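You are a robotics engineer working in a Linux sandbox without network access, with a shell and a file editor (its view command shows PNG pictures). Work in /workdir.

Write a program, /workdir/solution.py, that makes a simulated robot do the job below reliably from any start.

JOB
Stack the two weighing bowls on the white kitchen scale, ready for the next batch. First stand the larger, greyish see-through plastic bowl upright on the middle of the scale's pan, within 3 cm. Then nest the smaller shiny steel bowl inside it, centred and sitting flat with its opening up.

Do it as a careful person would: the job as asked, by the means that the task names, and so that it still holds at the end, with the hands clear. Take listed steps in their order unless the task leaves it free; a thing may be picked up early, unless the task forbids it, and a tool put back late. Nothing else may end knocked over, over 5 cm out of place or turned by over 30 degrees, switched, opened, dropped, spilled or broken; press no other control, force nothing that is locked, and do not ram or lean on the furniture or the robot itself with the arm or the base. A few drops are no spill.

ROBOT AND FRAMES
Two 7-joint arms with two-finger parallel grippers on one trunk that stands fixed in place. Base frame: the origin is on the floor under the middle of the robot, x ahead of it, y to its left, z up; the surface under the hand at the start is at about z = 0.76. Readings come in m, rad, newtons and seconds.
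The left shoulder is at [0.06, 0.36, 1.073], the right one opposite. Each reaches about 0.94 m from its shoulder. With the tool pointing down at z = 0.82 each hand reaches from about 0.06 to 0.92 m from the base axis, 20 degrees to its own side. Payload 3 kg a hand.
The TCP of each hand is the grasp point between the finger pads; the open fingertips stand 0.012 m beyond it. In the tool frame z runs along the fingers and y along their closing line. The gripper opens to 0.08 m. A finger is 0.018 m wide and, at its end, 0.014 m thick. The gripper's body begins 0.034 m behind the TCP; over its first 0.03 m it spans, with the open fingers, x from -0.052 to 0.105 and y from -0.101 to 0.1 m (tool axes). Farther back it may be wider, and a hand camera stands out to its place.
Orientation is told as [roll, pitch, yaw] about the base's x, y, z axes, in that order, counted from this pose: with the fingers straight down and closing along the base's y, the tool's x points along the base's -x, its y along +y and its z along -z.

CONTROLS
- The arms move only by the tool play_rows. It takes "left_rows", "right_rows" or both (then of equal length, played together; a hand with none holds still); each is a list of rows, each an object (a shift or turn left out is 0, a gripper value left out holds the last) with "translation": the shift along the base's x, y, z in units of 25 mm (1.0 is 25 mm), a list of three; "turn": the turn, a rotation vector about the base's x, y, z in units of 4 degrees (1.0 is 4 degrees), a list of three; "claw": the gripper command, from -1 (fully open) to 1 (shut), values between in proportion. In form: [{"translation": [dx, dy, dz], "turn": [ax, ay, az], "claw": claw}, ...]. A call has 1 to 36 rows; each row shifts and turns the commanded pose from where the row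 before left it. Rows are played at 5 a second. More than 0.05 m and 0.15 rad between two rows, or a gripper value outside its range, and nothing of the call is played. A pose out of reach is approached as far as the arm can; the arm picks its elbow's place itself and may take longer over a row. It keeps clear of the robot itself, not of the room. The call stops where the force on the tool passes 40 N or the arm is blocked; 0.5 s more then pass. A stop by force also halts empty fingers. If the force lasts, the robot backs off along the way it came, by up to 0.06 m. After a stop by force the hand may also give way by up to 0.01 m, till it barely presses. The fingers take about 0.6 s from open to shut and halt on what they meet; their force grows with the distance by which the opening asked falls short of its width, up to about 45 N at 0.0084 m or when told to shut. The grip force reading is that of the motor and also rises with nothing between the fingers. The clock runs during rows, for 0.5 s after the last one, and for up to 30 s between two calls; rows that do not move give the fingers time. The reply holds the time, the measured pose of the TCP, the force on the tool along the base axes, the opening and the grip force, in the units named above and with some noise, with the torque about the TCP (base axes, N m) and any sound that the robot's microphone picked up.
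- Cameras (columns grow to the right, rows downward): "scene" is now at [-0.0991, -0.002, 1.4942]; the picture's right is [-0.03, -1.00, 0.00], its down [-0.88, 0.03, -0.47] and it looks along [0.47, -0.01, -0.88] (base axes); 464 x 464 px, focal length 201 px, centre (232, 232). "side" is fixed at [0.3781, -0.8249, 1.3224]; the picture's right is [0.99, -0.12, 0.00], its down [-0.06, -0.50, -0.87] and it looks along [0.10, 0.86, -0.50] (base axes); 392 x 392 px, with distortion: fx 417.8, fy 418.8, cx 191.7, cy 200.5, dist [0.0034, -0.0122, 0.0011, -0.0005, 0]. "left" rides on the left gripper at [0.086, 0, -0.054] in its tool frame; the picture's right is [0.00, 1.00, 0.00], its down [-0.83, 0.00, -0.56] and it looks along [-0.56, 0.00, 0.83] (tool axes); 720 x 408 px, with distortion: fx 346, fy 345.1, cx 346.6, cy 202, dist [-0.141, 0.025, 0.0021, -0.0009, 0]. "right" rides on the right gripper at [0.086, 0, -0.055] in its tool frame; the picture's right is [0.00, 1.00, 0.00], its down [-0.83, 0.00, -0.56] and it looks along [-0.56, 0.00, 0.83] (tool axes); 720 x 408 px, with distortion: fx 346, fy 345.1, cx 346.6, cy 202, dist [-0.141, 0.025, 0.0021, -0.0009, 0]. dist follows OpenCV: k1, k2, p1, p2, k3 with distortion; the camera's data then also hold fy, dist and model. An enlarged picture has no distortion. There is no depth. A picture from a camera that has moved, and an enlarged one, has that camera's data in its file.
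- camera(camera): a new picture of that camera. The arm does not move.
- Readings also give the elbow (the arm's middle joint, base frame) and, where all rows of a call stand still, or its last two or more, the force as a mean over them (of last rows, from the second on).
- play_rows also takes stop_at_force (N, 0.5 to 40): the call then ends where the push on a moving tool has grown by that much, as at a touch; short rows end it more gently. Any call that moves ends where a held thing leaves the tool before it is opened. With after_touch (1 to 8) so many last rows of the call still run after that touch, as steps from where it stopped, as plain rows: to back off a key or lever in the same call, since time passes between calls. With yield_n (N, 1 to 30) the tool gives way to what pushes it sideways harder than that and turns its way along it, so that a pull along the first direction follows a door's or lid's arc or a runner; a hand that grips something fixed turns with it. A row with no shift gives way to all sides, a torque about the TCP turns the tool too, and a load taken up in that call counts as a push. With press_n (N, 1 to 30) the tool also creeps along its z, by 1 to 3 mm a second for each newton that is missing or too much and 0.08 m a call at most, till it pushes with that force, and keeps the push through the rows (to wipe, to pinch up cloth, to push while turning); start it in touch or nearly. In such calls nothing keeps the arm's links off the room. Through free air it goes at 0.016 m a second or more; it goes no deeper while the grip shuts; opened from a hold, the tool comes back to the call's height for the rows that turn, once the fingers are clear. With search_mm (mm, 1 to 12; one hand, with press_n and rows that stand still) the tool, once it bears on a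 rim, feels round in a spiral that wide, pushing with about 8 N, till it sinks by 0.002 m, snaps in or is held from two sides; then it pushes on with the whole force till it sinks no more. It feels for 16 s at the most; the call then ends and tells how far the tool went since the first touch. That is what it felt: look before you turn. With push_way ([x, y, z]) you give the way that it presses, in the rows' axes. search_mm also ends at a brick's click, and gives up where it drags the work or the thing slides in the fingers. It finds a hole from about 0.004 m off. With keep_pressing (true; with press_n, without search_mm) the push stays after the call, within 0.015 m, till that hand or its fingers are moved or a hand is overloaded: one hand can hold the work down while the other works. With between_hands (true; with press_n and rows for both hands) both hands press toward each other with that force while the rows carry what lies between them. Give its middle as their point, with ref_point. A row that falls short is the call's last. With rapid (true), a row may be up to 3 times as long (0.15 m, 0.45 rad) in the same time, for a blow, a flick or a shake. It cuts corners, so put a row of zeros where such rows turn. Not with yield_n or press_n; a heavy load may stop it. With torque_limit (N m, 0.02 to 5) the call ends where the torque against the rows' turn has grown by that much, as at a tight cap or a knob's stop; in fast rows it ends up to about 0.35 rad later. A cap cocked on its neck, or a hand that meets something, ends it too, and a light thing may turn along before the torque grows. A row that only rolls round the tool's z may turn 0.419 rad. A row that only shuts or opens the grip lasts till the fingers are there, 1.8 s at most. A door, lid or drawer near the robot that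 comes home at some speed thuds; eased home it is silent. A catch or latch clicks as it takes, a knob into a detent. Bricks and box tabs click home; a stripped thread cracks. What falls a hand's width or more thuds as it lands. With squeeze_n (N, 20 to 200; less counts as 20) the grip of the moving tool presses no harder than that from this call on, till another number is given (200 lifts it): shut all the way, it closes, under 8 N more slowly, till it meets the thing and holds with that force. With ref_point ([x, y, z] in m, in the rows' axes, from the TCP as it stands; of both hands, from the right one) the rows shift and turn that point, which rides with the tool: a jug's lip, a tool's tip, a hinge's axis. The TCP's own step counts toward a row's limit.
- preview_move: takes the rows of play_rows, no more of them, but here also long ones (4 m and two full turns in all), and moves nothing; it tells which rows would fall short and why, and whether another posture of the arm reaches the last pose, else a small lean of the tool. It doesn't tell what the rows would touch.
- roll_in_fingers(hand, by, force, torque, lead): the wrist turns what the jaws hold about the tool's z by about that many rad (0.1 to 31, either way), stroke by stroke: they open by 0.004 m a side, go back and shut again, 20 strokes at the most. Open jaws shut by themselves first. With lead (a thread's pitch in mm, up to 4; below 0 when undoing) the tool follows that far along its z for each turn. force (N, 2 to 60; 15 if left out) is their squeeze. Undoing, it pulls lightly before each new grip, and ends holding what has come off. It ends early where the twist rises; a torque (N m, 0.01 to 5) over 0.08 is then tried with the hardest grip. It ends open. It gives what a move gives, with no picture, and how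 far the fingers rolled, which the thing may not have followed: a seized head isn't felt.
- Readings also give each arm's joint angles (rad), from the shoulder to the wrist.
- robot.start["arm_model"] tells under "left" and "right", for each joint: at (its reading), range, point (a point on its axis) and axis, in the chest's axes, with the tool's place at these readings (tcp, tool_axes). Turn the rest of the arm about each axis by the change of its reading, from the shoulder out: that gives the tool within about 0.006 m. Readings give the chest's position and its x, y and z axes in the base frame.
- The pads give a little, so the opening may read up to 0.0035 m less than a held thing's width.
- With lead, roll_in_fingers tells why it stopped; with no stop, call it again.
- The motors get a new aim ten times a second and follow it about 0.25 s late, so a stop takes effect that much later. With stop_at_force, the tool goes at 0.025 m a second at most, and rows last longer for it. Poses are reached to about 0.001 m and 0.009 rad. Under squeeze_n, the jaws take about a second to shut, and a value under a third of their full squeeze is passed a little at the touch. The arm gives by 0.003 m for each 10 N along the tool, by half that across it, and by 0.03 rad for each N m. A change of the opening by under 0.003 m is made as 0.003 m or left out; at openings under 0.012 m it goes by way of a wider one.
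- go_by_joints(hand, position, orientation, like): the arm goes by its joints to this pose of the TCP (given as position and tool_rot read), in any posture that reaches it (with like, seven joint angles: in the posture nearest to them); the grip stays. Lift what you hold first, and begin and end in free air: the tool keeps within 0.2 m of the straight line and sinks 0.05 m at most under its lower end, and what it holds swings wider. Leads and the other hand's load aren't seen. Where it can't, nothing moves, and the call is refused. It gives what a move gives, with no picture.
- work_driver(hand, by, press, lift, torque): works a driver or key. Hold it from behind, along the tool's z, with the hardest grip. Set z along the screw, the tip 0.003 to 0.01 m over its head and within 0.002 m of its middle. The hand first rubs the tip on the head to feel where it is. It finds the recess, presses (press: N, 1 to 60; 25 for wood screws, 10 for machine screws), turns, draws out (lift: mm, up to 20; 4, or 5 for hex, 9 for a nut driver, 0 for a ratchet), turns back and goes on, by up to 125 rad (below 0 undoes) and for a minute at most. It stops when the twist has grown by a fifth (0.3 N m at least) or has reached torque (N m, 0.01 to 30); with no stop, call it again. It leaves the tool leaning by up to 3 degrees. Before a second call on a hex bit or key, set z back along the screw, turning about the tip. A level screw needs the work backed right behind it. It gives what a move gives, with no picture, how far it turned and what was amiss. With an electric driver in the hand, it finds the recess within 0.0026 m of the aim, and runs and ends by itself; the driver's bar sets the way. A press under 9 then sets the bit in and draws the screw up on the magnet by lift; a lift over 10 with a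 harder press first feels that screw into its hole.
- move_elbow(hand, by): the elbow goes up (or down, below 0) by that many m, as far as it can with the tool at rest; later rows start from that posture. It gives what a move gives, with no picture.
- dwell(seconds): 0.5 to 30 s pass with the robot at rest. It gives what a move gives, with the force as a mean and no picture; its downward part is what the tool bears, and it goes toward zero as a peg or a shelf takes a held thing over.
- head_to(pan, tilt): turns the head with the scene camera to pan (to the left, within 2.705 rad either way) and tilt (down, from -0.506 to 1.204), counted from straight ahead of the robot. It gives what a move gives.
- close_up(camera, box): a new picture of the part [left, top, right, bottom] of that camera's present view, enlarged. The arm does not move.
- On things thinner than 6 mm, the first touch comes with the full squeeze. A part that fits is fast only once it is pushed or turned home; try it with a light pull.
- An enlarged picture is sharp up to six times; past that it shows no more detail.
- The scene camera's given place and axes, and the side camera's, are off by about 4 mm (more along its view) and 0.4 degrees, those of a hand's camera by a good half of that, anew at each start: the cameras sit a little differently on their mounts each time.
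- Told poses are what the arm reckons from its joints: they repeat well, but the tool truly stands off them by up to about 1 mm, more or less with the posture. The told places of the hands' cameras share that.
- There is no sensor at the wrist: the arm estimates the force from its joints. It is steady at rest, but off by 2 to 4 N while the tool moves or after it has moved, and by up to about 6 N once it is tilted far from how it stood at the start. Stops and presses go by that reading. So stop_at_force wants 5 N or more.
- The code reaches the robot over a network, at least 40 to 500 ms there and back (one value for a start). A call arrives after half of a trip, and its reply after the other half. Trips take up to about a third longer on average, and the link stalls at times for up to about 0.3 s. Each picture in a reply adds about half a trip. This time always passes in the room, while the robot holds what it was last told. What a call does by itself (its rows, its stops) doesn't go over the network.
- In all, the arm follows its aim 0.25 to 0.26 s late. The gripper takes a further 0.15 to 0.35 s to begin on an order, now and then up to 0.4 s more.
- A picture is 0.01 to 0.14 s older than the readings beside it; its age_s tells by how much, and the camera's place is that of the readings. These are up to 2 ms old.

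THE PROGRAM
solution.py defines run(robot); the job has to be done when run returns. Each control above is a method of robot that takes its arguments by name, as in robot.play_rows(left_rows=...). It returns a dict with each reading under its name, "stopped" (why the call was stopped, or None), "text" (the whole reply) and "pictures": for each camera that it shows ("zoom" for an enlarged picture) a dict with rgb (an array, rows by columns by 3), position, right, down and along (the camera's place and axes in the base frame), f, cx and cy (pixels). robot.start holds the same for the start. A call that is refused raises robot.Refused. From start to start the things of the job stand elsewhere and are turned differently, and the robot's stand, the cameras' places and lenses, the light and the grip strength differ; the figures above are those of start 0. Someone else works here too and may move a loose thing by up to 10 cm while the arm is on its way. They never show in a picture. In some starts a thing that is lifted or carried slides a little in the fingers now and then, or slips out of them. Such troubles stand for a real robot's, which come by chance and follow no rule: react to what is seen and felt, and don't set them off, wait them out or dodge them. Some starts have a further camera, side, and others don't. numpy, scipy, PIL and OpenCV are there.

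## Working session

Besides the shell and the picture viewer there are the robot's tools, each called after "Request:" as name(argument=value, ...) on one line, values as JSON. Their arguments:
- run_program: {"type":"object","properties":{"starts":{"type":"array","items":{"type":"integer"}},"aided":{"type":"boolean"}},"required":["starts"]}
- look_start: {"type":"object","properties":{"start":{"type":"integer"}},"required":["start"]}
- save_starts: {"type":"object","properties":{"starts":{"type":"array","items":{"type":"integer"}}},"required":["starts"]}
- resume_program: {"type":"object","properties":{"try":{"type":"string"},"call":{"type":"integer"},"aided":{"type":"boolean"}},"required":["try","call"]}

Start 0 reads:
time: 0.0
left_position: [0.5749, 0.2727, 1.1138]
left_tool_rot: [0.002, 0.001, -0.002]
left_wrist_force: [0.0, 0.0, 0.0]
left_torque: [0.0, 0.0, 0.0]
left_grip_width: 0.0799
left_grasp_force: 0.1
left_joint angles: [0.089, -0.105, 0.077, 2.079, 0.007, 1.168, 0.162]
left_elbow: [0.1082, 0.349, 1.3962]
right_position: [0.5696, -0.3376, 1.0878]
right_tool_rot: [0.0, 0.0, 0.0]
right_wrist_force: [0.0, 0.0, 0.0]
right_torque: [0.0, 0.0, 0.0]
right_grip_width: 0.0799
right_grasp_force: 0.0
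right_joint angles: [0.045, -0.124, -0.002, 2.169, 0.0, 1.096, 0.044]
right_elbow: [0.103, -0.3581, 1.3969]
chest position: [-0.0, -0.0, 1.073]
chest axes: [[1.0, 0.0, 0.0], [0.0, 1.0, 0.0], [0.0, 0.0, 1.0]]
head pan, tilt: [-0.031, 1.08]
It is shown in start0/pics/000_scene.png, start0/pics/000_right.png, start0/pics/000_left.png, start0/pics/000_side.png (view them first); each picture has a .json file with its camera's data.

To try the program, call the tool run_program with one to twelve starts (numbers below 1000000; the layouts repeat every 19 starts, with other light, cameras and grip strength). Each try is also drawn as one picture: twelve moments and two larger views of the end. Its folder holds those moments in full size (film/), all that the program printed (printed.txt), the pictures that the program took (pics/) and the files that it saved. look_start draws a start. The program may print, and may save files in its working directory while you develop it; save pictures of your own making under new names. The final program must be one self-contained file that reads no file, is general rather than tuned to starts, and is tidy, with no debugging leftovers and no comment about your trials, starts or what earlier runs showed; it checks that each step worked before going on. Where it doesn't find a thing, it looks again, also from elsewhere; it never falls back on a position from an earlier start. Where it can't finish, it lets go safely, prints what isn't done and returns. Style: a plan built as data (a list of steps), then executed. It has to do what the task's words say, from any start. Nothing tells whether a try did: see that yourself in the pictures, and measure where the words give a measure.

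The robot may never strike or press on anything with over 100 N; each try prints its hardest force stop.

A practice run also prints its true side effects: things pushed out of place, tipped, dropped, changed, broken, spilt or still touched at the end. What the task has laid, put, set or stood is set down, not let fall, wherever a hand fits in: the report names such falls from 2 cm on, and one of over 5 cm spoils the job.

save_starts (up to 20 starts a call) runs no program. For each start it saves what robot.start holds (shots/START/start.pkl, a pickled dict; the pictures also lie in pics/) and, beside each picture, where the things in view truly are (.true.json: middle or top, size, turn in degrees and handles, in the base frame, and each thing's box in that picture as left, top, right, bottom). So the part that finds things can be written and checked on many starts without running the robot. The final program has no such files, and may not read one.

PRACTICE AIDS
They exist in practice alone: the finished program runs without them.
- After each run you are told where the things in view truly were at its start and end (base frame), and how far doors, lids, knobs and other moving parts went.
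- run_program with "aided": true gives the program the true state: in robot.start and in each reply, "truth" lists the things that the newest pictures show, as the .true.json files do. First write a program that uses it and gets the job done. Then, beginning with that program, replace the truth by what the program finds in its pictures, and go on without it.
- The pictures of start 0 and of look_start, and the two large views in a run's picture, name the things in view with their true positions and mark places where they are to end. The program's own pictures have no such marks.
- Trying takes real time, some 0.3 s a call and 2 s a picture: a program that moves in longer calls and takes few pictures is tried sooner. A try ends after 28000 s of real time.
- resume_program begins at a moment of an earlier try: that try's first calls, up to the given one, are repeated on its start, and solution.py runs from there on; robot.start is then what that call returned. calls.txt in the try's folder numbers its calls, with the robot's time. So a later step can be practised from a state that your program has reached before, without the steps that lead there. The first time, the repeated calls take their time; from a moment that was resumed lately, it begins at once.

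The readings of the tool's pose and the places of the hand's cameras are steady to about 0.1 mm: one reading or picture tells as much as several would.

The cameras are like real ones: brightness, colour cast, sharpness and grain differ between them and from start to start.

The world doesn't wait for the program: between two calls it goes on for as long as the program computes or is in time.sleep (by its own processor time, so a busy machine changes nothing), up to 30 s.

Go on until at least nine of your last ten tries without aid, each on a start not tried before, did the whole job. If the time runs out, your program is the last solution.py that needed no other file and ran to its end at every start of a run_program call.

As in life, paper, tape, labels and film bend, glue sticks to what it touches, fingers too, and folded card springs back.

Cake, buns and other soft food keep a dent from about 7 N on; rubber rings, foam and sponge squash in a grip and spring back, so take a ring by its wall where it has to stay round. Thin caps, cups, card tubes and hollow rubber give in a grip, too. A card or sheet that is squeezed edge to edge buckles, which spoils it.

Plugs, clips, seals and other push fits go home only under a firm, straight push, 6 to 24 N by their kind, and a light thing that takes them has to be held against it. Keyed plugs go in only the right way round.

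```bash
cd /workdir; ls -laR . | head -50; cat start0/pics/*.json; nproc; python3 -c "import cv2,scipy,numpy,sys;print(cv2.__version__,scipy.__version__,numpy.__version__,sys.version)"
```

```text
.:
total 16
drwxr-xr-x  4 agent agent 4096 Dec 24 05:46 .
drwxr-xr-x 22 root  root  4096 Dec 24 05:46 ..
drwxr-xr-x  2 agent agent 4096 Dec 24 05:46 pics
drwxr-xr-x  3 agent agent 4096 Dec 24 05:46 start0

./pics:
total 8
drwxr-xr-x 2 agent agent 4096 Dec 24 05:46 .
drwxr-xr-x 4 agent agent 4096 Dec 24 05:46 ..

./start0:
total 12
drwxr-xr-x 3 agent agent 4096 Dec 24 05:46 .
drwxr-xr-x 4 agent agent 4096 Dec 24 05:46 ..
drwxr-xr-x 2 agent agent 4096 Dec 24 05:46 pics

./start0/pics:
total 1460
drwxr-xr-x 2 agent agent   4096 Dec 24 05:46 .
drwxr-xr-x 3 agent agent   4096 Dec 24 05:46 ..
-rw-r--r-- 1 agent agent    271 Jan  1  1970 000_left.json
-rw-r--r-- 1 agent agent 435221 Jan  1  1970 000_left.png
-rw-r--r-- 1 agent agent    274 Jan  1  1970 000_right.json
-rw-r--r-- 1 agent agent 424403 Jan  1  1970 000_right.png
-rw-r--r-- 1 agent agent    198 Jan  1  1970 000_scene.json
-rw-r--r-- 1 agent agent 354463 Jan  1  1970 000_scene.png
-rw-r--r-- 1 agent agent    272 Jan  1  1970 000_side.json
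-rw-r--r-- 1 agent agent 246986 Jan  1  1970 000_side.png
{"position": [0.4885, 0.2725, 1.1691], "right": [0.0011, 1.0, -0.0004], "down": [0.828, -0.0007, 0.5608], "along": [0.5608, -0.001, -0.828], "f": 346.0, "cx": 346.6, "cy": 202.0, "fy": 345.1, "dist": [-0.141, 0.025, 0.0021, -0.0009, 0], "model": "radial", "age_s": 0.022}{"position": [0.4834, -0.3372, 1.1416], "right": [-0.0002, 1.0, -0.0015], "down": [0.8274, 0.0011, 0.5617], "along": [0.5617, -0.0011, -0.8274], "f": 346.0, "cx": 346.6, "cy": 202.0, "fy": 345.1, "dist": [-0.141, 0.025, 0.0021, -0.0009, 0], "model": "radial", "age_s": 0.03}{"position": [-0.0991, -0.002, 1.4942], "right": [-0.031, -0.9995, 0.0], "down": [-0.882, 0.0274, -0.4704], "along": [0.4702, -0.0146, -0.8825], "f": 201.1, "cx": 232.0, "cy": 232.0, "age_s": 0.042}{"position": [0.3781, -0.8249, 1.3224], "right": [0.9931, -0.1177, 0.0], "down": [-0.0588, -0.4966, -0.866], "along": [0.1019, 0.86, -0.5], "f": 417.8, "cx": 191.7, "cy": 200.5, "fy": 418.8, "dist": [0.0034, -0.0122, 0.0011, -0.0005, 0], "model": "radial", "age_s": 0.039}2
4.12.0 1.16.1 2.3.5 3.13.15 (main, Aug  5 2026, 12:25:43) [GCC 15.3.0]
```

View /workdir/start0/pics/000_scene.png

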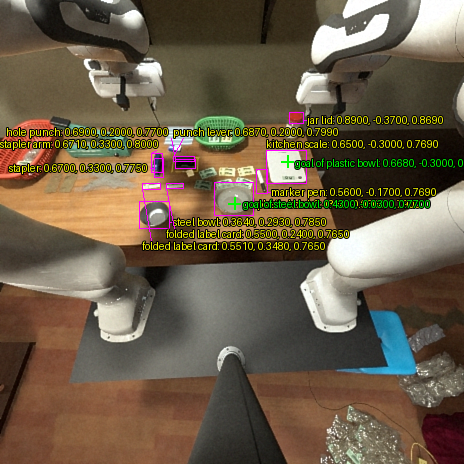

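View /workdir/start0/pics/000_right.png

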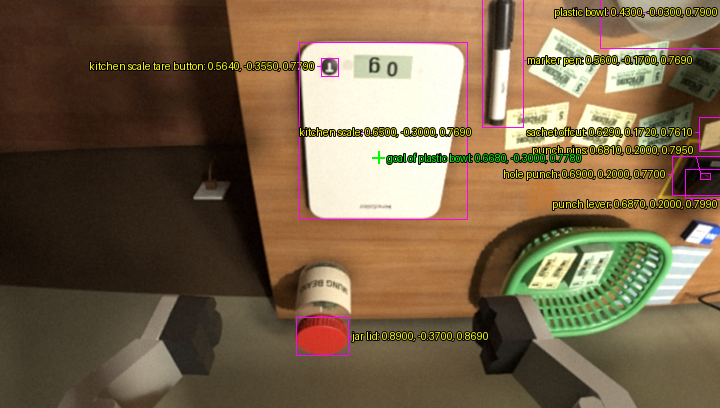

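View /workdir/start0/pics/000_left.png

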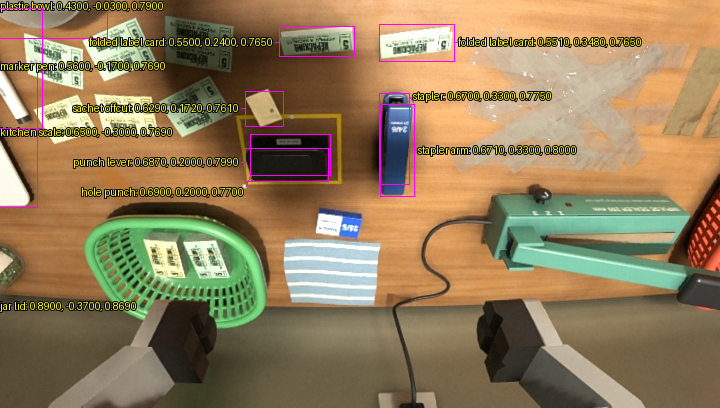

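View /workdir/start0/pics/000_side.png

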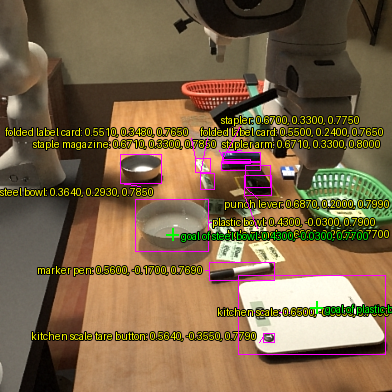

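Request:
save_starts(starts=[0,1,2,3,4,5,6,7,8,9,10,11,12,13,14,15,16,17,18])

```text
shots/0: start.pkl, pics/000_scene.true.json, pics/000_right.true.json, pics/000_left.true.json, pics/000_side.true.json
shots/1: start.pkl, pics/000_scene.true.json, pics/000_right.true.json, pics/000_left.true.json, pics/000_side.true.json
shots/2: start.pkl, pics/000_scene.true.json, pics/000_right.true.json, pics/000_left.true.json, pics/000_side.true.json
shots/3: start.pkl, pics/000_scene.true.json, pics/000_right.true.json, pics/000_left.true.json, pics/000_side.true.json
shots/4: start.pkl, pics/000_scene.true.json, pics/000_right.true.json, pics/000_left.true.json, pics/000_side.true.json
shots/5: start.pkl, pics/000_scene.true.json, pics/000_right.true.json, pics/000_left.true.json, pics/000_side.true.json
shots/6: start.pkl, pics/000_scene.true.json, pics/000_right.true.json, pics/000_left.true.json, pics/000_side.true.json
shots/7: start.pkl, pics/000_scene.true.json, pics/000_right.true.json, pics/000_left.true.json, pics/000_side.true.json
shots/8: start.pkl, pics/000_scene.true.json, pics/000_right.true.json, pics/000_left.true.json, pics/000_side.true.json
shots/9: start.pkl, pics/000_scene.true.json, pics/000_right.true.json, pics/000_left.true.json, pics/000_side.true.json
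shots/10: start.pkl, pics/000_scene.true.json, pics/000_right.true.json, pics/000_left.true.json, pics/000_side.true.json
shots/11: start.pkl, pics/000_scene.true.json, pics/000_right.true.json, pics/000_left.true.json, pics/000_side.true.json
shots/12: start.pkl, pics/000_scene.true.json, pics/000_right.true.json, pics/000_left.true.json, pics/000_side.true.json
shots/13: start.pkl, pics/000_scene.true.json, pics/000_right.true.json, pics/000_left.true.json, pics/000_side.true.json
shots/14: start.pkl, pics/000_scene.true.json, pics/000_right.true.json, pics/000_left.true.json, pics/000_side.true.json
shots/15: start.pkl, pics/000_scene.true.json, pics/000_right.true.json, pics/000_left.true.json, pics/000_side.true.json
shots/16: start.pkl, pics/000_scene.true.json, pics/000_right.true.json, pics/000_left.true.json, pics/000_side.true.json
shots/17: start.pkl, pics/000_scene.true.json, pics/000_right.true.json, pics/000_left.true.json, pics/000_side.true.json
shots/18: start.pkl, pics/000_scene.true.json, pics/000_right.true.json, pics/000_left.true.json, pics/000_side.true.json
```

```bash
cd /workdir; ls -R shots/1; cat shots/0/pics/000_scene.true.json; echo; python3 -c "
import pickle
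d=pickle.load(open('shots/0/start.pkl','rb'))
for k,v in d.items():
    if k=='pictures':
        for c,p in v.items(): print(c,{a:(b if a!='rgb' else b.shape) for a,b in p.items()})
    else: print(k,repr(v))
"
```

```text
shots/1:
pics
start.pkl

shots/1/pics:
000_left.json
000_left.png
000_left.true.json
000_right.json
000_right.png
000_right.true.json
000_scene.json
000_scene.png
000_scene.true.json
000_side.json
000_side.png
000_side.true.json
{"time_s": 0.0, "things": [{"name": "plastic bowl", "centre": [0.43, -0.03, 0.79], "size": [0.164, 0.16, 0.061], "yaw": 180.0, "tilt": 0, "foot_top_z": [0.76, 0.821], "box": [214, 182, 253, 215]}, {"name": "kitchen scale pan", "top": [0.668, -0.3, 0.778], "size": [0.146, 0.14], "yaw": -90.0}, {"name": "steel bowl", "centre": [0.364, 0.293, 0.785], "size": [0.12, 0.117, 0.051], "yaw": -105.0, "tilt": 0, "foot_top_z": [0.76, 0.811], "box": [139, 201, 169, 228]}, {"name": "kitchen scale tare button", "centre": [0.564, -0.355, 0.779], "handles": [[0.564, -0.355, 0.781]], "moves": "slides", "axis": [0.0, 0.0, -1.0], "now": -0.0, "shut_open": [0.0, 0.002]}, {"name": "kitchen scale", "centre": [0.65, -0.3, 0.769], "size": [0.17, 0.22, 0.018], "yaw": -90.0, "tilt": 0, "foot_top_z": [0.76, 0.778], "box": [266, 150, 306, 183]}, {"name": "stapler arm", "centre": [0.671, 0.33, 0.8], "moves": "turns", "axis": [0.0, -1.0, 0.0], "pivot": [0.721, 0.33, 0.784], "now": -0.0, "shut_open": [0.0, 4.0], "box": [151, 153, 162, 172]}, {"name": "punch lever", "centre": [0.687, 0.2, 0.799], "moves": "turns", "axis": [0.0, -1.0, 0.0], "pivot": [0.708, 0.2, 0.787], "now": -0.0, "shut_open": [0.0, 22.0], "box": [173, 156, 194, 161]}, {"name": "punch pins", "centre": [0.681, 0.2, 0.795], "moves": "slides", "axis": [0.0, 0.0, -1.0], "now": -0.0, "shut_open":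 [0.0, 0.008]}, {"name": "staple magazine", "centre": [0.671, 0.33, 0.785], "moves": "turns", "axis": [0.0, -1.0, 0.0], "pivot": [0.721, 0.33, 0.784], "now": -0.0, "shut_open": [0.0, 7.0]}, {"name": "folded label card", "centre": [0.55, 0.24, 0.765], "corners": [[0.541, 0.201, 0.761], [0.567, 0.202, 0.76], [0.562, 0.28, 0.76], [0.536, 0.278, 0.761]], "top_z": 0.774, "own_corners": [[0.539, 0.279, 0.774], [0.545, 0.201, 0.774], [0.541, 0.201, 0.761], [0.536, 0.278, 0.761]], "lies_open": 0.62, "box": [166, 183, 183, 188]}, {"name": "folded label card", "centre": [0.551, 0.348, 0.765], "corners": [[0.545, 0.308, 0.762], [0.571, 0.311, 0.76], [0.56, 0.389, 0.76], [0.534, 0.385, 0.762]], "top_z": 0.774, "own_corners": [[0.538, 0.385, 0.774], [0.549, 0.308, 0.774], [0.545, 0.308, 0.762], [0.534, 0.385, 0.762]], "lies_open": 0.61, "box": [142, 183, 160, 189]}, {"name": "marker pen", "centre": [0.56, -0.17, 0.769], "size": [0.135, 0.02, 0.018], "yaw": -172.0, "tilt": 0, "foot_top_z": [0.76, 0.778], "box": [256, 169, 267, 193]}, {"name": "stapler", "centre": [0.67, 0.33, 0.775], "size": [0.121, 0.03, 0.03], "yaw": -180.0, "tilt": 0, "foot_top_z": [0.76, 0.79], "box": [154, 158, 163, 177]}, {"name": "sachet offcut", "centre": [0.629, 0.172, 0.761], "corners": [[0.615, 0.151, 0.761], [0.652, 0.164, 0.761], [0.642, 0.193, 0.761], [0.605, 0.179, 0.761]], "top_z": 0.761, "own_corners": [[0.605, 0.179, 0.761], [0.615, 0.151, 0.761], [0.652, 0.164, 0.761], [0.642, 0.193, 0.761]], "lies_open": 1.0}, {"name": "hole punch", "centre": [0.69, 0.2, 0.77], "size": [0.098, 0.054, 0.021], "yaw": -90.0, "tilt": 0, "foot_top_z": [0.76, 0.781], "box": [175, 159, 195, 168]}, {"name": "jar lid", "centre": [0.89, -0.37, 0.869], "size": [0.068, 0.068, 0.015], "yaw": -90.0, "tilt": 0, "foot_top_z": [0.861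, 0.876], "box": [289, 112, 303, 123]}]}
stopped None
text 'time: 0.0\nleft_position: [0.5749, 0.2727, 1.1138]\nleft_tool_rot: [0.002, 0.001, -0.002]\nleft_wrist_force: [0.0, 0.0, 0.0]\nleft_torque: [0.0, 0.0, 0.0]\nleft_grip_width: 0.0799\nleft_grasp_force: 0.1\nleft_joint angles: [0.089, -0.105, 0.077, 2.079, 0.007, 1.168, 0.162]\nleft_elbow: [0.1082, 0.349, 1.3962]\nright_position: [0.5696, -0.3376, 1.0878]\nright_tool_rot: [0.0, 0.0, 0.0]\nright_wrist_force: [0.0, 0.0, 0.0]\nright_torque: [0.0, 0.0, 0.0]\nright_grip_width: 0.0799\nright_grasp_force: 0.0\nright_joint angles: [0.045, -0.124, -0.002, 2.169, 0.0, 1.096, 0.044]\nright_elbow: [0.103, -0.3581, 1.3969]\nchest position: [-0.0, -0.0, 1.073]\nchest axes: [[1.0, 0.0, 0.0], [0.0, 1.0, 0.0], [0.0, 0.0, 1.0]]\nhead pan, tilt: [-0.031, 1.08]'
time 0.0
left_position [0.5749, 0.2727, 1.1138]
left_tool_rot [0.002, 0.001, -0.002]
left_wrist_force [0.0, 0.0, 0.0]
left_torque [0.0, 0.0, 0.0]
left_grip_width 0.0799
left_grasp_force 0.1
left_joint angles [0.089, -0.105, 0.077, 2.079, 0.007, 1.168, 0.162]
left_elbow [0.1082, 0.349, 1.3962]
right_position [0.5696, -0.3376, 1.0878]
right_tool_rot [0.0, 0.0, 0.0]
right_wrist_force [0.0, 0.0, 0.0]
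right_torque [0.0, 0.0, 0.0]
right_grip_width 0.0799
right_grasp_force 0.0
right_joint angles [0.045, -0.124, -0.002, 2.169, 0.0, 1.096, 0.044]
right_elbow [0.103, -0.3581, 1.3969]
chest position [-0.0, -0.0, 1.073]
chest axes [[1.0, 0.0, 0.0], [0.0, 1.0, 0.0], [0.0, 0.0, 1.0]]
head pan, tilt [-0.031, 1.08]
scene {'position': array([-0.0991, -0.002 ,  1.4942]), 'right': array([-0.031 , -0.9995,  0.    ]), 'down': array([-0.882 ,  0.0274, -0.4704]), 'along': array([ 0.4702, -0.0146, -0.8825]), 'f': 201.1, 'cx': 232.0, 'cy': 232.0, 'age_s': 0.042, 'rgb': (464, 464, 3)}
right {'position': array([ 0.4834, -0.3372,  1.1416]), 'right': array([-2.0e-04,  1.0e+00, -1.5e-03]), 'down': array([0.8274, 0.0011, 0.5617]), 'along': array([ 0.5617, -0.0011, -0.8274]), 'f': 346.0, 'cx': 346.6, 'cy': 202.0, 'fy': 345.1, 'dist': array([-0.141 ,  0.025 ,  0.0021, -0.0009,  0.    ]), 'model': 'radial', 'age_s': 0.03, 'rgb': (408, 720, 3)}
left {'position': array([0.4885, 0.2725, 1.1691]), 'right': array([ 1.1e-03,  1.0e+00, -4.0e-04]), 'down': array([ 8.280e-01, -7.000e-04,  5.608e-01]), 'along': array([ 0.5608, -0.001 , -0.828 ]), 'f': 346.0, 'cx': 346.6, 'cy': 202.0, 'fy': 345.1, 'dist': array([-0.141 ,  0.025 ,  0.0021, -0.0009,  0.    ]), 'model': 'radial', 'age_s': 0.022, 'rgb': (408, 720, 3)}
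side {'position': array([ 0.3781, -0.8249,  1.3224]), 'right': array([ 0.9931, -0.1177,  0.    ]), 'down': array([-0.0588, -0.4966, -0.866 ]), 'along': array([ 0.1019,  0.86  , -0.5   ]), 'f': 417.8, 'cx': 191.7, 'cy': 200.5, 'fy': 418.8, 'dist': array([ 0.0034, -0.0122,  0.0011, -0.0005,  0.    ]), 'model': 'radial', 'age_s': 0.039, 'rgb': (392, 392, 3)}
arm_model {'left': {'at': [0.08884, -0.10507, 0.07732, 2.07904, 0.00768, 1.1685, 0.16144], 'range': [[-2.86234, 2.86234], [-1.72788, 1.72788], [-2.86234, 2.86234], [0.10472, 3.03687], [-2.86234, 2.86234], [-0.57596, 3.12414], [-3.64774, 2.07694]], 'point': [[0.06, 0.36, 0.0], [0.06, 0.36, 0.0], [0.027, 0.3629, 0.3143], [0.1079, 0.3493, 0.3229], [0.4883, 0.2864, 0.248], [0.4883, 0.2864, 0.248], [0.575, 0.2722, 0.1409]], 'axis': [[0.0, 0.0, -1.0], [0.0887, 0.9961, 0.0], [0.1044, -0.0093, -0.9945], [0.1649, 0.9863, 0.0081], [-0.9076, 0.1485, 0.3927], [0.1619, 0.9868, 0.001], [0.001, -0.0012, 1.0]], 'slides': [False, False, False, False, False, False, False], 'tcp': [0.5749, 0.2724, 0.0409], 'tool_axes': [[-1.0, 0.0012, 0.001], [0.0012, 1.0, 0.0012], [-0.001, 0.0012, -1.0]]}, 'right': {'at': [0.04625, -0.12392, -0.00244, 2.1691, -0.00035, 1.09642, 0.04381], 'range': [[-2.86234, 2.86234], [-1.72788, 1.72788], [-2.86234, 2.86234], [0.10472, 3.03687], [-2.86234, 2.86234], [-0.57596, 3.12414], [-3.64774, 2.07694]], 'point': [[0.06, -0.36, 0.0], [0.06, -0.36, 0.0], [0.021, -0.3618, 0.3136], [0.1027, -0.3582, 0.3238], [0.4817, -0.3416, 0.2218], [0.4817, -0.3416, 0.2218], [0.5696, -0.3377, 0.1148]], 'axis': [[0.0, 0.0, 1.0], [-0.0462, 0.9989, 0.0], [-0.1236, -0.0057, 0.9923], [-0.0438, 0.999, 0.0003], [0.8888, 0.0391, -0.4567], [-0.044, 0.999, 0.0], [0.0001, 0.0, -1.0]], 'slides': [False, False, False, False, False, False, False],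 'tcp': [0.5696, -0.3377, 0.0148], 'tool_axes': [[-1.0, -0.0002, -0.0001], [-0.0002, 1.0, 0.0], [0.0001, 0.0, -1.0]]}}
```

```bash
cd /workdir; cat > /tmp/t.py <<'E'
import pickle,json,glob
for s in range(19):
    d=pickle.load(open(f'shots/{s}/start.pkl','rb'))
    T={}
    for f in glob.glob(f'shots/{s}/pics/*.true.json'):
        j=json.load(open(f))
        for t in (j if isinstance(j,list) else j['things']): T[t['name']]=t
    print(s,list(d['pictures']),d['left_position'],d['right_position'],d['head pan, tilt'] if 'head pan, tilt' in d else None)
    for n in T:
        if 'bowl' in n or n=='kitchen scale': print('   ',{k:v for k,v in T[n].items() if k!='box'})
E
python3 /tmp/t.py
```

```text
0 ['scene', 'right', 'left', 'side'] [0.5749, 0.2727, 1.1138] [0.5696, -0.3376, 1.0878] [-0.031, 1.08]
    {'name': 'plastic bowl', 'centre': [0.43, -0.03, 0.79], 'size': [0.164, 0.16, 0.061], 'yaw': 180.0, 'tilt': 0, 'foot_top_z': [0.76, 0.821]}
    {'name': 'steel bowl', 'centre': [0.364, 0.293, 0.785], 'size': [0.12, 0.117, 0.051], 'yaw': -105.0, 'tilt': 0, 'foot_top_z': [0.76, 0.811]}
    {'name': 'kitchen scale', 'centre': [0.65, -0.3, 0.769], 'size': [0.17, 0.22, 0.018], 'yaw': -90.0, 'tilt': 0, 'foot_top_z': [0.76, 0.778]}
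1 ['scene', 'right', 'left', 'side'] [0.6212, 0.3072, 1.0483] [0.6338, -0.1828, 1.1305] [0.201, 0.827]
    {'name': 'plastic bowl', 'centre': [0.359, 0.001, 0.79], 'size': [0.164, 0.16, 0.061], 'yaw': 175.0, 'tilt': 0, 'foot_top_z': [0.76, 0.821]}
    {'name': 'steel bowl', 'centre': [0.436, 0.464, 0.785], 'size': [0.12, 0.117, 0.051], 'yaw': 174.0, 'tilt': 0, 'foot_top_z': [0.76, 0.811]}
    {'name': 'kitchen scale', 'centre': [0.65, -0.2, 0.769], 'size': [0.17, 0.22, 0.018], 'yaw': -90.0, 'tilt': 0, 'foot_top_z': [0.76, 0.778]}
2 ['scene', 'right', 'left', 'side'] [0.5026, 0.3732, 1.1208] [0.4066, -0.0564, 1.0963] [0.194, 0.88]
    {'name': 'plastic bowl', 'centre': [0.307, 0.063, 0.79], 'size': [0.164, 0.16, 0.061], 'yaw': 67.0, 'tilt': 0, 'foot_top_z': [0.76, 0.821]}
    {'name': 'steel bowl', 'centre': [0.363, 0.503, 0.785], 'size': [0.12, 0.117, 0.051], 'yaw': -99.0, 'tilt': 0, 'foot_top_z': [0.76, 0.811]}
3 ['scene', 'right', 'left', 'side'] [0.6202, 0.1124, 1.0328] [0.5191, -0.3395, 1.0653] [-0.058, 0.853]
    {'name': 'plastic bowl', 'centre': [0.401, -0.115, 0.79], 'size': [0.164, 0.16, 0.061], 'yaw': -43.0, 'tilt': 0, 'foot_top_z': [0.76, 0.821]}
    {'name': 'steel bowl', 'centre': [0.481, 0.166, 0.785], 'size': [0.12, 0.117, 0.051], 'yaw': 152.0, 'tilt': 0, 'foot_top_z': [0.76, 0.811]}
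4 ['scene', 'right', 'left', 'side'] [0.5723, 0.2582, 1.0583] [0.5224, -0.2105, 1.1394] [0.077, 1.014]
    {'name': 'plastic bowl', 'centre': [0.386, -0.055, 0.79], 'size': [0.164, 0.16, 0.061], 'yaw': -173.0, 'tilt': 0, 'foot_top_z': [0.76, 0.821]}
    {'name': 'steel bowl', 'centre': [0.374, 0.373, 0.785], 'size': [0.12, 0.117, 0.051], 'yaw': 17.0, 'tilt': 0, 'foot_top_z': [0.76, 0.811]}
5 ['scene', 'right', 'left', 'side'] [0.5721, 0.1182, 1.032] [0.4838, -0.3103, 1.1056] [0.119, 1.037]
    {'name': 'plastic bowl', 'centre': [0.335, -0.12, 0.79], 'size': [0.164, 0.16, 0.061], 'yaw': 100.0, 'tilt': 0, 'foot_top_z': [0.76, 0.821]}
    {'name': 'steel bowl', 'centre': [0.412, 0.24, 0.785], 'size': [0.12, 0.117, 0.051], 'yaw': 45.0, 'tilt': 0, 'foot_top_z': [0.76, 0.811]}
6 ['scene', 'right', 'left', 'side'] [0.6169, 0.1423, 1.0426] [0.4772, -0.2948, 1.0448] [0.145, 1.028]
    {'name': 'plastic bowl', 'centre': [0.336, -0.178, 0.79], 'size': [0.164, 0.16, 0.061], 'yaw': 3.0, 'tilt': 0, 'foot_top_z': [0.76, 0.821]}
    {'name': 'steel bowl', 'centre': [0.359, 0.287, 0.785], 'size': [0.12, 0.117, 0.051], 'yaw': -41.0, 'tilt': 0, 'foot_top_z': [0.76, 0.811]}
    {'name': 'kitchen scale', 'centre': [0.65, -0.25, 0.769], 'size': [0.17, 0.22, 0.018], 'yaw': -90.0, 'tilt': 0, 'foot_top_z': [0.76, 0.778]}
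7 ['scene', 'right', 'left', 'side'] [0.5077, 0.1358, 1.0824] [0.5205, -0.341, 1.1047] [-0.047, 0.738]
    {'name': 'plastic bowl', 'centre': [0.438, -0.061, 0.79], 'size': [0.164, 0.16, 0.061], 'yaw': 77.0, 'tilt': 0, 'foot_top_z': [0.76, 0.821]}
    {'name': 'steel bowl', 'centre': [0.436, 0.201, 0.785], 'size': [0.12, 0.117, 0.051], 'yaw': 72.0, 'tilt': 0, 'foot_top_z': [0.76, 0.811]}
    {'name': 'kitchen scale', 'centre': [0.75, -0.35, 0.769], 'size': [0.17, 0.22, 0.018], 'yaw': -90.0, 'tilt': 0, 'foot_top_z': [0.76, 0.778]}
8 ['scene', 'right', 'left', 'side'] [0.5874, 0.2911, 1.1158] [0.6561, -0.2376, 1.1116] [0.133, 1.016]
    {'name': 'plastic bowl', 'centre': [0.409, 0.005, 0.79], 'size': [0.164, 0.16, 0.061], 'yaw': -57.0, 'tilt': 0, 'foot_top_z': [0.76, 0.821]}
    {'name': 'steel bowl', 'centre': [0.352, 0.336, 0.785], 'size': [0.12, 0.117, 0.051], 'yaw': 9.0, 'tilt': 0, 'foot_top_z': [0.76, 0.811]}
    {'name': 'kitchen scale', 'centre': [0.7, -0.3, 0.769], 'size': [0.17, 0.22, 0.018], 'yaw': -90.0, 'tilt': 0, 'foot_top_z': [0.76, 0.778]}
9 ['scene', 'right', 'left', 'side'] [0.5051, 0.3218, 1.0726] [0.479, -0.0772, 1.0401] [0.241, 0.824]
    {'name': 'plastic bowl', 'centre': [0.322, 0.089, 0.79], 'size': [0.164, 0.16, 0.061], 'yaw': 104.0, 'tilt': 0, 'foot_top_z': [0.76, 0.821]}
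    {'name': 'steel bowl', 'centre': [0.32, 0.27, 0.785], 'size': [0.12, 0.117, 0.051], 'yaw': -9.0, 'tilt': 0, 'foot_top_z': [0.76, 0.811]}
    {'name': 'kitchen scale', 'centre': [0.65, -0.2, 0.769], 'size': [0.17, 0.22, 0.018], 'yaw': -90.0, 'tilt': 0, 'foot_top_z': [0.76, 0.778]}
10 ['scene', 'right', 'left', 'side'] [0.5121, 0.306, 1.0705] [0.6095, -0.1564, 1.127] [0.274, 1.103]
    {'name': 'plastic bowl', 'centre': [0.335, -0.033, 0.79], 'size': [0.164, 0.16, 0.061], 'yaw': 89.0, 'tilt': 0, 'foot_top_z': [0.76, 0.821]}
    {'name': 'steel bowl', 'centre': [0.404, 0.499, 0.785], 'size': [0.12, 0.117, 0.051], 'yaw': 82.0, 'tilt': 0, 'foot_top_z': [0.76, 0.811]}
    {'name': 'kitchen scale', 'centre': [0.6, -0.2, 0.769], 'size': [0.17, 0.22, 0.018], 'yaw': -90.0, 'tilt': 0, 'foot_top_z': [0.76, 0.778]}
11 ['scene', 'right', 'left', 'side'] [0.6306, 0.148, 1.0606] [0.4731, -0.389, 1.1196] [-0.052, 0.965]
    {'name': 'plastic bowl', 'centre': [0.346, -0.152, 0.79], 'size': [0.164, 0.16, 0.061], 'yaw': -117.0, 'tilt': 0, 'foot_top_z': [0.76, 0.821]}
    {'name': 'steel bowl', 'centre': [0.414, 0.138, 0.785], 'size': [0.12, 0.117, 0.051], 'yaw': -76.0, 'tilt': 0, 'foot_top_z': [0.76, 0.811]}
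12 ['scene', 'right', 'left', 'side'] [0.5223, 0.3172, 1.0485] [0.6074, -0.2226, 1.0405] [-0.035, 1.091]
    {'name': 'plastic bowl', 'centre': [0.389, 0.059, 0.79], 'size': [0.164, 0.16, 0.061], 'yaw': 124.0, 'tilt': 0, 'foot_top_z': [0.76, 0.821]}
    {'name': 'steel bowl', 'centre': [0.392, 0.29, 0.785], 'size': [0.12, 0.117, 0.051], 'yaw': 115.0, 'tilt': 0, 'foot_top_z': [0.76, 0.811]}
    {'name': 'kitchen scale', 'centre': [0.65, -0.25, 0.769], 'size': [0.17, 0.22, 0.018], 'yaw': -90.0, 'tilt': 0, 'foot_top_z': [0.76, 0.778]}
13 ['scene', 'right', 'left', 'side'] [0.6295, 0.1124, 1.0894] [0.5103, -0.3855, 1.1372] [0.131, 0.915]
    {'name': 'plastic bowl', 'centre': [0.346, -0.164, 0.79], 'size': [0.164, 0.16, 0.061], 'yaw': -141.0, 'tilt': 0, 'foot_top_z': [0.76, 0.821]}
    {'name': 'steel bowl', 'centre': [0.358, 0.287, 0.785], 'size': [0.12, 0.117, 0.051], 'yaw': 126.0, 'tilt': 0, 'foot_top_z': [0.76, 0.811]}
14 ['scene', 'right', 'left', 'side'] [0.4062, 0.0601, 1.0941] [0.4511, -0.3517, 1.1117] [0.166, 0.887]
    {'name': 'plastic bowl', 'centre': [0.314, -0.173, 0.79], 'size': [0.164, 0.16, 0.061], 'yaw': -93.0, 'tilt': 0, 'foot_top_z': [0.76, 0.821]}
    {'name': 'steel bowl', 'centre': [0.322, 0.33, 0.785], 'size': [0.12, 0.117, 0.051], 'yaw': -33.0, 'tilt': 0, 'foot_top_z': [0.76, 0.811]}
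    {'name': 'kitchen scale', 'centre': [0.6, -0.3, 0.769], 'size': [0.17, 0.22, 0.018], 'yaw': -90.0, 'tilt': 0, 'foot_top_z': [0.76, 0.778]}
15 ['scene', 'right', 'left', 'side'] [0.5423, 0.1223, 1.0426] [0.5727, -0.3222, 1.0884] [-0.164, 0.967]
    {'name': 'plastic bowl', 'centre': [0.377, -0.172, 0.79], 'size': [0.164, 0.16, 0.061], 'yaw': -175.0, 'tilt': 0, 'foot_top_z': [0.76, 0.821]}
    {'name': 'steel bowl', 'centre': [0.389, 0.205, 0.785], 'size': [0.12, 0.117, 0.051], 'yaw': -147.0, 'tilt': 0, 'foot_top_z': [0.76, 0.811]}
    {'name': 'kitchen scale', 'centre': [0.65, -0.25, 0.769], 'size': [0.17, 0.22, 0.018], 'yaw': -90.0, 'tilt': 0, 'foot_top_z': [0.76, 0.778]}
16 ['scene', 'right', 'left', 'side'] [0.5948, 0.2205, 1.0724] [0.4893, -0.1892, 1.0552] [0.044, 0.913]
    {'name': 'plastic bowl', 'centre': [0.409, -0.042, 0.79], 'size': [0.164, 0.16, 0.061], 'yaw': -45.0, 'tilt': 0, 'foot_top_z': [0.76, 0.821]}
    {'name': 'steel bowl', 'centre': [0.364, 0.318, 0.785], 'size': [0.12, 0.117, 0.051], 'yaw': -178.0, 'tilt': 0, 'foot_top_z': [0.76, 0.811]}
17 ['scene', 'right', 'left', 'side'] [0.5379, 0.1603, 1.1294] [0.5739, -0.3201, 1.126] [-0.04, 1.019]
    {'name': 'plastic bowl', 'centre': [0.366, -0.023, 0.79], 'size': [0.164, 0.16, 0.061], 'yaw': -180.0, 'tilt': 0, 'foot_top_z': [0.76, 0.821]}
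    {'name': 'steel bowl', 'centre': [0.419, 0.253, 0.785], 'size': [0.12, 0.117, 0.051], 'yaw': 23.0, 'tilt': 0, 'foot_top_z': [0.76, 0.811]}
    {'name': 'kitchen scale', 'centre': [0.65, -0.25, 0.769], 'size': [0.17, 0.22, 0.018], 'yaw': -90.0, 'tilt': 0, 'foot_top_z': [0.76, 0.778]}
18 ['scene', 'right', 'left', 'side'] [0.5368, 0.2546, 1.0716] [0.6376, -0.1614, 1.129] [0.215, 0.901]
    {'name': 'plastic bowl', 'centre': [0.323, -0.037, 0.79], 'size': [0.164, 0.16, 0.061], 'yaw': -2.0, 'tilt': 0, 'foot_top_z': [0.76, 0.821]}
    {'name': 'steel bowl', 'centre': [0.452, 0.455, 0.785], 'size': [0.12, 0.117, 0.051], 'yaw': 96.0, 'tilt': 0, 'foot_top_z': [0.76, 0.811]}
    {'name': 'kitchen scale', 'centre': [0.65, -0.25, 0.769], 'size': [0.17, 0.22, 0.018], 'yaw': -90.0, 'tilt': 0, 'foot_top_z': [0.76, 0.778]}
```

```bash
cd /workdir; mkdir -p dev; cat > /tmp/t.py <<'E'
import pickle,json,glob,cv2,numpy as np
for cam,n,name in(('scene',4,'sc'),('side',4,'sd')):
    ims=[]
    for s in range(19):
        d=pickle.load(open(f'shots/{s}/start.pkl','rb'))
        im=d['pictures'][cam]['rgb'][...,::-1].copy()
        cv2.putText(im,str(s),(5,25),0,0.8,(0,255,255),2)
        ims.append(im)
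    ims.append(ims[0]*0)
    for k in range(2):
        sub=ims[k*12:(k+1)*12]
        cv2.imwrite(f'dev/{name}{k}.png',np.vstack([np.hstack(sub[i:i+4]) for i in range(0,len(sub),4)]))
for s in range(19):
    for f in sorted(glob.glob(f'shots/{s}/pics/*.true.json')):
        j=json.load(open(f))
        print(s,f.split('_')[-1][:5],[(t['name'][8:],t.get('centre',t.get('top')),t.get('yaw')) for t in j['things'] if t['name'] in('kitchen scale','kitchen scale pan')])
E
python3 /tmp/t.py
```

```text
0 left. [('scale pan', [0.668, -0.3, 0.778], -90.0), ('scale', [0.65, -0.3, 0.769], -90.0)]
0 right [('scale pan', [0.668, -0.3, 0.778], -90.0), ('scale', [0.65, -0.3, 0.769], -90.0)]
0 scene [('scale pan', [0.668, -0.3, 0.778], -90.0), ('scale', [0.65, -0.3, 0.769], -90.0)]
0 side. [('scale pan', [0.668, -0.3, 0.778], -90.0), ('scale', [0.65, -0.3, 0.769], -90.0)]
1 left. [('scale pan', [0.668, -0.2, 0.778], -90.0), ('scale', [0.65, -0.2, 0.769], -90.0)]
1 right [('scale pan', [0.668, -0.2, 0.778], -90.0), ('scale', [0.65, -0.2, 0.769], -90.0)]
1 scene [('scale pan', [0.668, -0.2, 0.778], -90.0), ('scale', [0.65, -0.2, 0.769], -90.0)]
1 side. [('scale pan', [0.668, -0.2, 0.778], -90.0), ('scale', [0.65, -0.2, 0.769], -90.0)]
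2 left. [('scale pan', [0.618, -0.2, 0.778], -90.0)]
2 right [('scale pan', [0.618, -0.2, 0.778], -90.0)]
2 scene [('scale pan', [0.618, -0.2, 0.778], -90.0)]
2 side. [('scale pan', [0.618, -0.2, 0.778], -90.0)]
3 left. [('scale pan', [0.718, -0.2, 0.778], -90.0)]
3 right [('scale pan', [0.718, -0.2, 0.778], -90.0)]
3 scene [('scale pan', [0.718, -0.2, 0.778], -90.0)]
3 side. [('scale pan', [0.718, -0.2, 0.778], -90.0)]
4 left. [('scale pan', [0.668, -0.2, 0.778], -90.0)]
4 right [('scale pan', [0.668, -0.2, 0.778], -90.0)]
4 scene [('scale pan', [0.668, -0.2, 0.778], -90.0)]
4 side. [('scale pan', [0.668, -0.2, 0.778], -90.0)]
5 left. [('scale pan', [0.668, -0.3, 0.778], -90.0)]
5 right [('scale pan', [0.668, -0.3, 0.778], -90.0)]
5 scene [('scale pan', [0.668, -0.3, 0.778], -90.0)]
5 side. [('scale pan', [0.668, -0.3, 0.778], -90.0)]
6 left. [('scale pan', [0.668, -0.25, 0.778], -90.0), ('scale', [0.65, -0.25, 0.769], -90.0)]
6 right [('scale pan', [0.668, -0.25, 0.778], -90.0), ('scale', [0.65, -0.25, 0.769], -90.0)]
6 scene [('scale pan', [0.668, -0.25, 0.778], -90.0), ('scale', [0.65, -0.25, 0.769], -90.0)]
6 side. [('scale pan', [0.668, -0.25, 0.778], -90.0), ('scale', [0.65, -0.25, 0.769], -90.0)]
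7 left. [('scale pan', [0.768, -0.35, 0.778], -90.0), ('scale', [0.75, -0.35, 0.769], -90.0)]
7 right [('scale pan', [0.768, -0.35, 0.778], -90.0), ('scale', [0.75, -0.35, 0.769], -90.0)]
7 scene [('scale pan', [0.768, -0.35, 0.778], -90.0), ('scale', [0.75, -0.35, 0.769], -90.0)]
7 side. [('scale pan', [0.768, -0.35, 0.778], -90.0), ('scale', [0.75, -0.35, 0.769], -90.0)]
8 left. [('scale pan', [0.718, -0.3, 0.778], -90.0), ('scale', [0.7, -0.3, 0.769], -90.0)]
8 right [('scale pan', [0.718, -0.3, 0.778], -90.0), ('scale', [0.7, -0.3, 0.769], -90.0)]
8 scene [('scale pan', [0.718, -0.3, 0.778], -90.0), ('scale', [0.7, -0.3, 0.769], -90.0)]
8 side. [('scale pan', [0.718, -0.3, 0.778], -90.0), ('scale', [0.7, -0.3, 0.769], -90.0)]
9 left. [('scale pan', [0.668, -0.2, 0.778], -90.0), ('scale', [0.65, -0.2, 0.769], -90.0)]
9 right [('scale pan', [0.668, -0.2, 0.778], -90.0), ('scale', [0.65, -0.2, 0.769], -90.0)]
9 scene [('scale pan', [0.668, -0.2, 0.778], -90.0), ('scale', [0.65, -0.2, 0.769], -90.0)]
9 side. [('scale pan', [0.668, -0.2, 0.778], -90.0), ('scale', [0.65, -0.2, 0.769], -90.0)]
10 left. [('scale pan', [0.618, -0.2, 0.778], -90.0), ('scale', [0.6, -0.2, 0.769], -90.0)]
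10 right [('scale pan', [0.618, -0.2, 0.778], -90.0), ('scale', [0.6, -0.2, 0.769], -90.0)]
10 scene [('scale pan', [0.618, -0.2, 0.778], -90.0), ('scale', [0.6, -0.2, 0.769], -90.0)]
10 side. [('scale pan', [0.618, -0.2, 0.778], -90.0), ('scale', [0.6, -0.2, 0.769], -90.0)]
11 left. [('scale pan', [0.668, -0.3, 0.778], -90.0)]
11 right [('scale pan', [0.668, -0.3, 0.778], -90.0)]
11 scene [('scale pan', [0.668, -0.3, 0.778], -90.0)]
11 side. [('scale pan', [0.668, -0.3, 0.778], -90.0)]
12 left. [('scale pan', [0.668, -0.25, 0.778], -90.0), ('scale', [0.65, -0.25, 0.769], -90.0)]
12 right [('scale pan', [0.668, -0.25, 0.778], -90.0), ('scale', [0.65, -0.25, 0.769], -90.0)]
12 scene [('scale pan', [0.668, -0.25, 0.778], -90.0), ('scale', [0.65, -0.25, 0.769], -90.0)]
12 side. [('scale pan', [0.668, -0.25, 0.778], -90.0), ('scale', [0.65, -0.25, 0.769], -90.0)]
13 left. [('scale pan', [0.668, -0.3, 0.778], -90.0)]
13 right [('scale pan', [0.668, -0.3, 0.778], -90.0)]
13 scene [('scale pan', [0.668, -0.3, 0.778], -90.0)]
13 side. [('scale pan', [0.668, -0.3, 0.778], -90.0)]
14 left. [('scale pan', [0.618, -0.3, 0.778], -90.0), ('scale', [0.6, -0.3, 0.769], -90.0)]
14 right [('scale pan', [0.618, -0.3, 0.778], -90.0), ('scale', [0.6, -0.3, 0.769], -90.0)]
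14 scene [('scale pan', [0.618, -0.3, 0.778], -90.0), ('scale', [0.6, -0.3, 0.769], -90.0)]
14 side. [('scale pan', [0.618, -0.3, 0.778], -90.0), ('scale', [0.6, -0.3, 0.769], -90.0)]
15 left. [('scale pan', [0.668, -0.25, 0.778], -90.0), ('scale', [0.65, -0.25, 0.769], -90.0)]
15 right [('scale pan', [0.668, -0.25, 0.778], -90.0), ('scale', [0.65, -0.25, 0.769], -90.0)]
15 scene [('scale pan', [0.668, -0.25, 0.778], -90.0), ('scale', [0.65, -0.25, 0.769], -90.0)]
15 side. [('scale pan', [0.668, -0.25, 0.778], -90.0), ('scale', [0.65, -0.25, 0.769], -90.0)]
16 left. [('scale pan', [0.718, -0.25, 0.778], -90.0)]
16 right [('scale pan', [0.718, -0.25, 0.778], -90.0)]
16 scene [('scale pan', [0.718, -0.25, 0.778], -90.0)]
16 side. [('scale pan', [0.718, -0.25, 0.778], -90.0)]
17 left. [('scale pan', [0.668, -0.25, 0.778], -90.0), ('scale', [0.65, -0.25, 0.769], -90.0)]
17 right [('scale pan', [0.668, -0.25, 0.778], -90.0), ('scale', [0.65, -0.25, 0.769], -90.0)]
17 scene [('scale pan', [0.668, -0.25, 0.778], -90.0), ('scale', [0.65, -0.25, 0.769], -90.0)]
17 side. [('scale pan', [0.668, -0.25, 0.778], -90.0), ('scale', [0.65, -0.25, 0.769], -90.0)]
18 left. [('scale pan', [0.668, -0.25, 0.778], -90.0), ('scale', [0.65, -0.25, 0.769], -90.0)]
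18 right [('scale pan', [0.668, -0.25, 0.778], -90.0), ('scale', [0.65, -0.25, 0.769], -90.0)]
18 scene [('scale pan', [0.668, -0.25, 0.778], -90.0), ('scale', [0.65, -0.25, 0.769], -90.0)]
18 side. [('scale pan', [0.668, -0.25, 0.778], -90.0), ('scale', [0.65, -0.25, 0.769], -90.0)]
```

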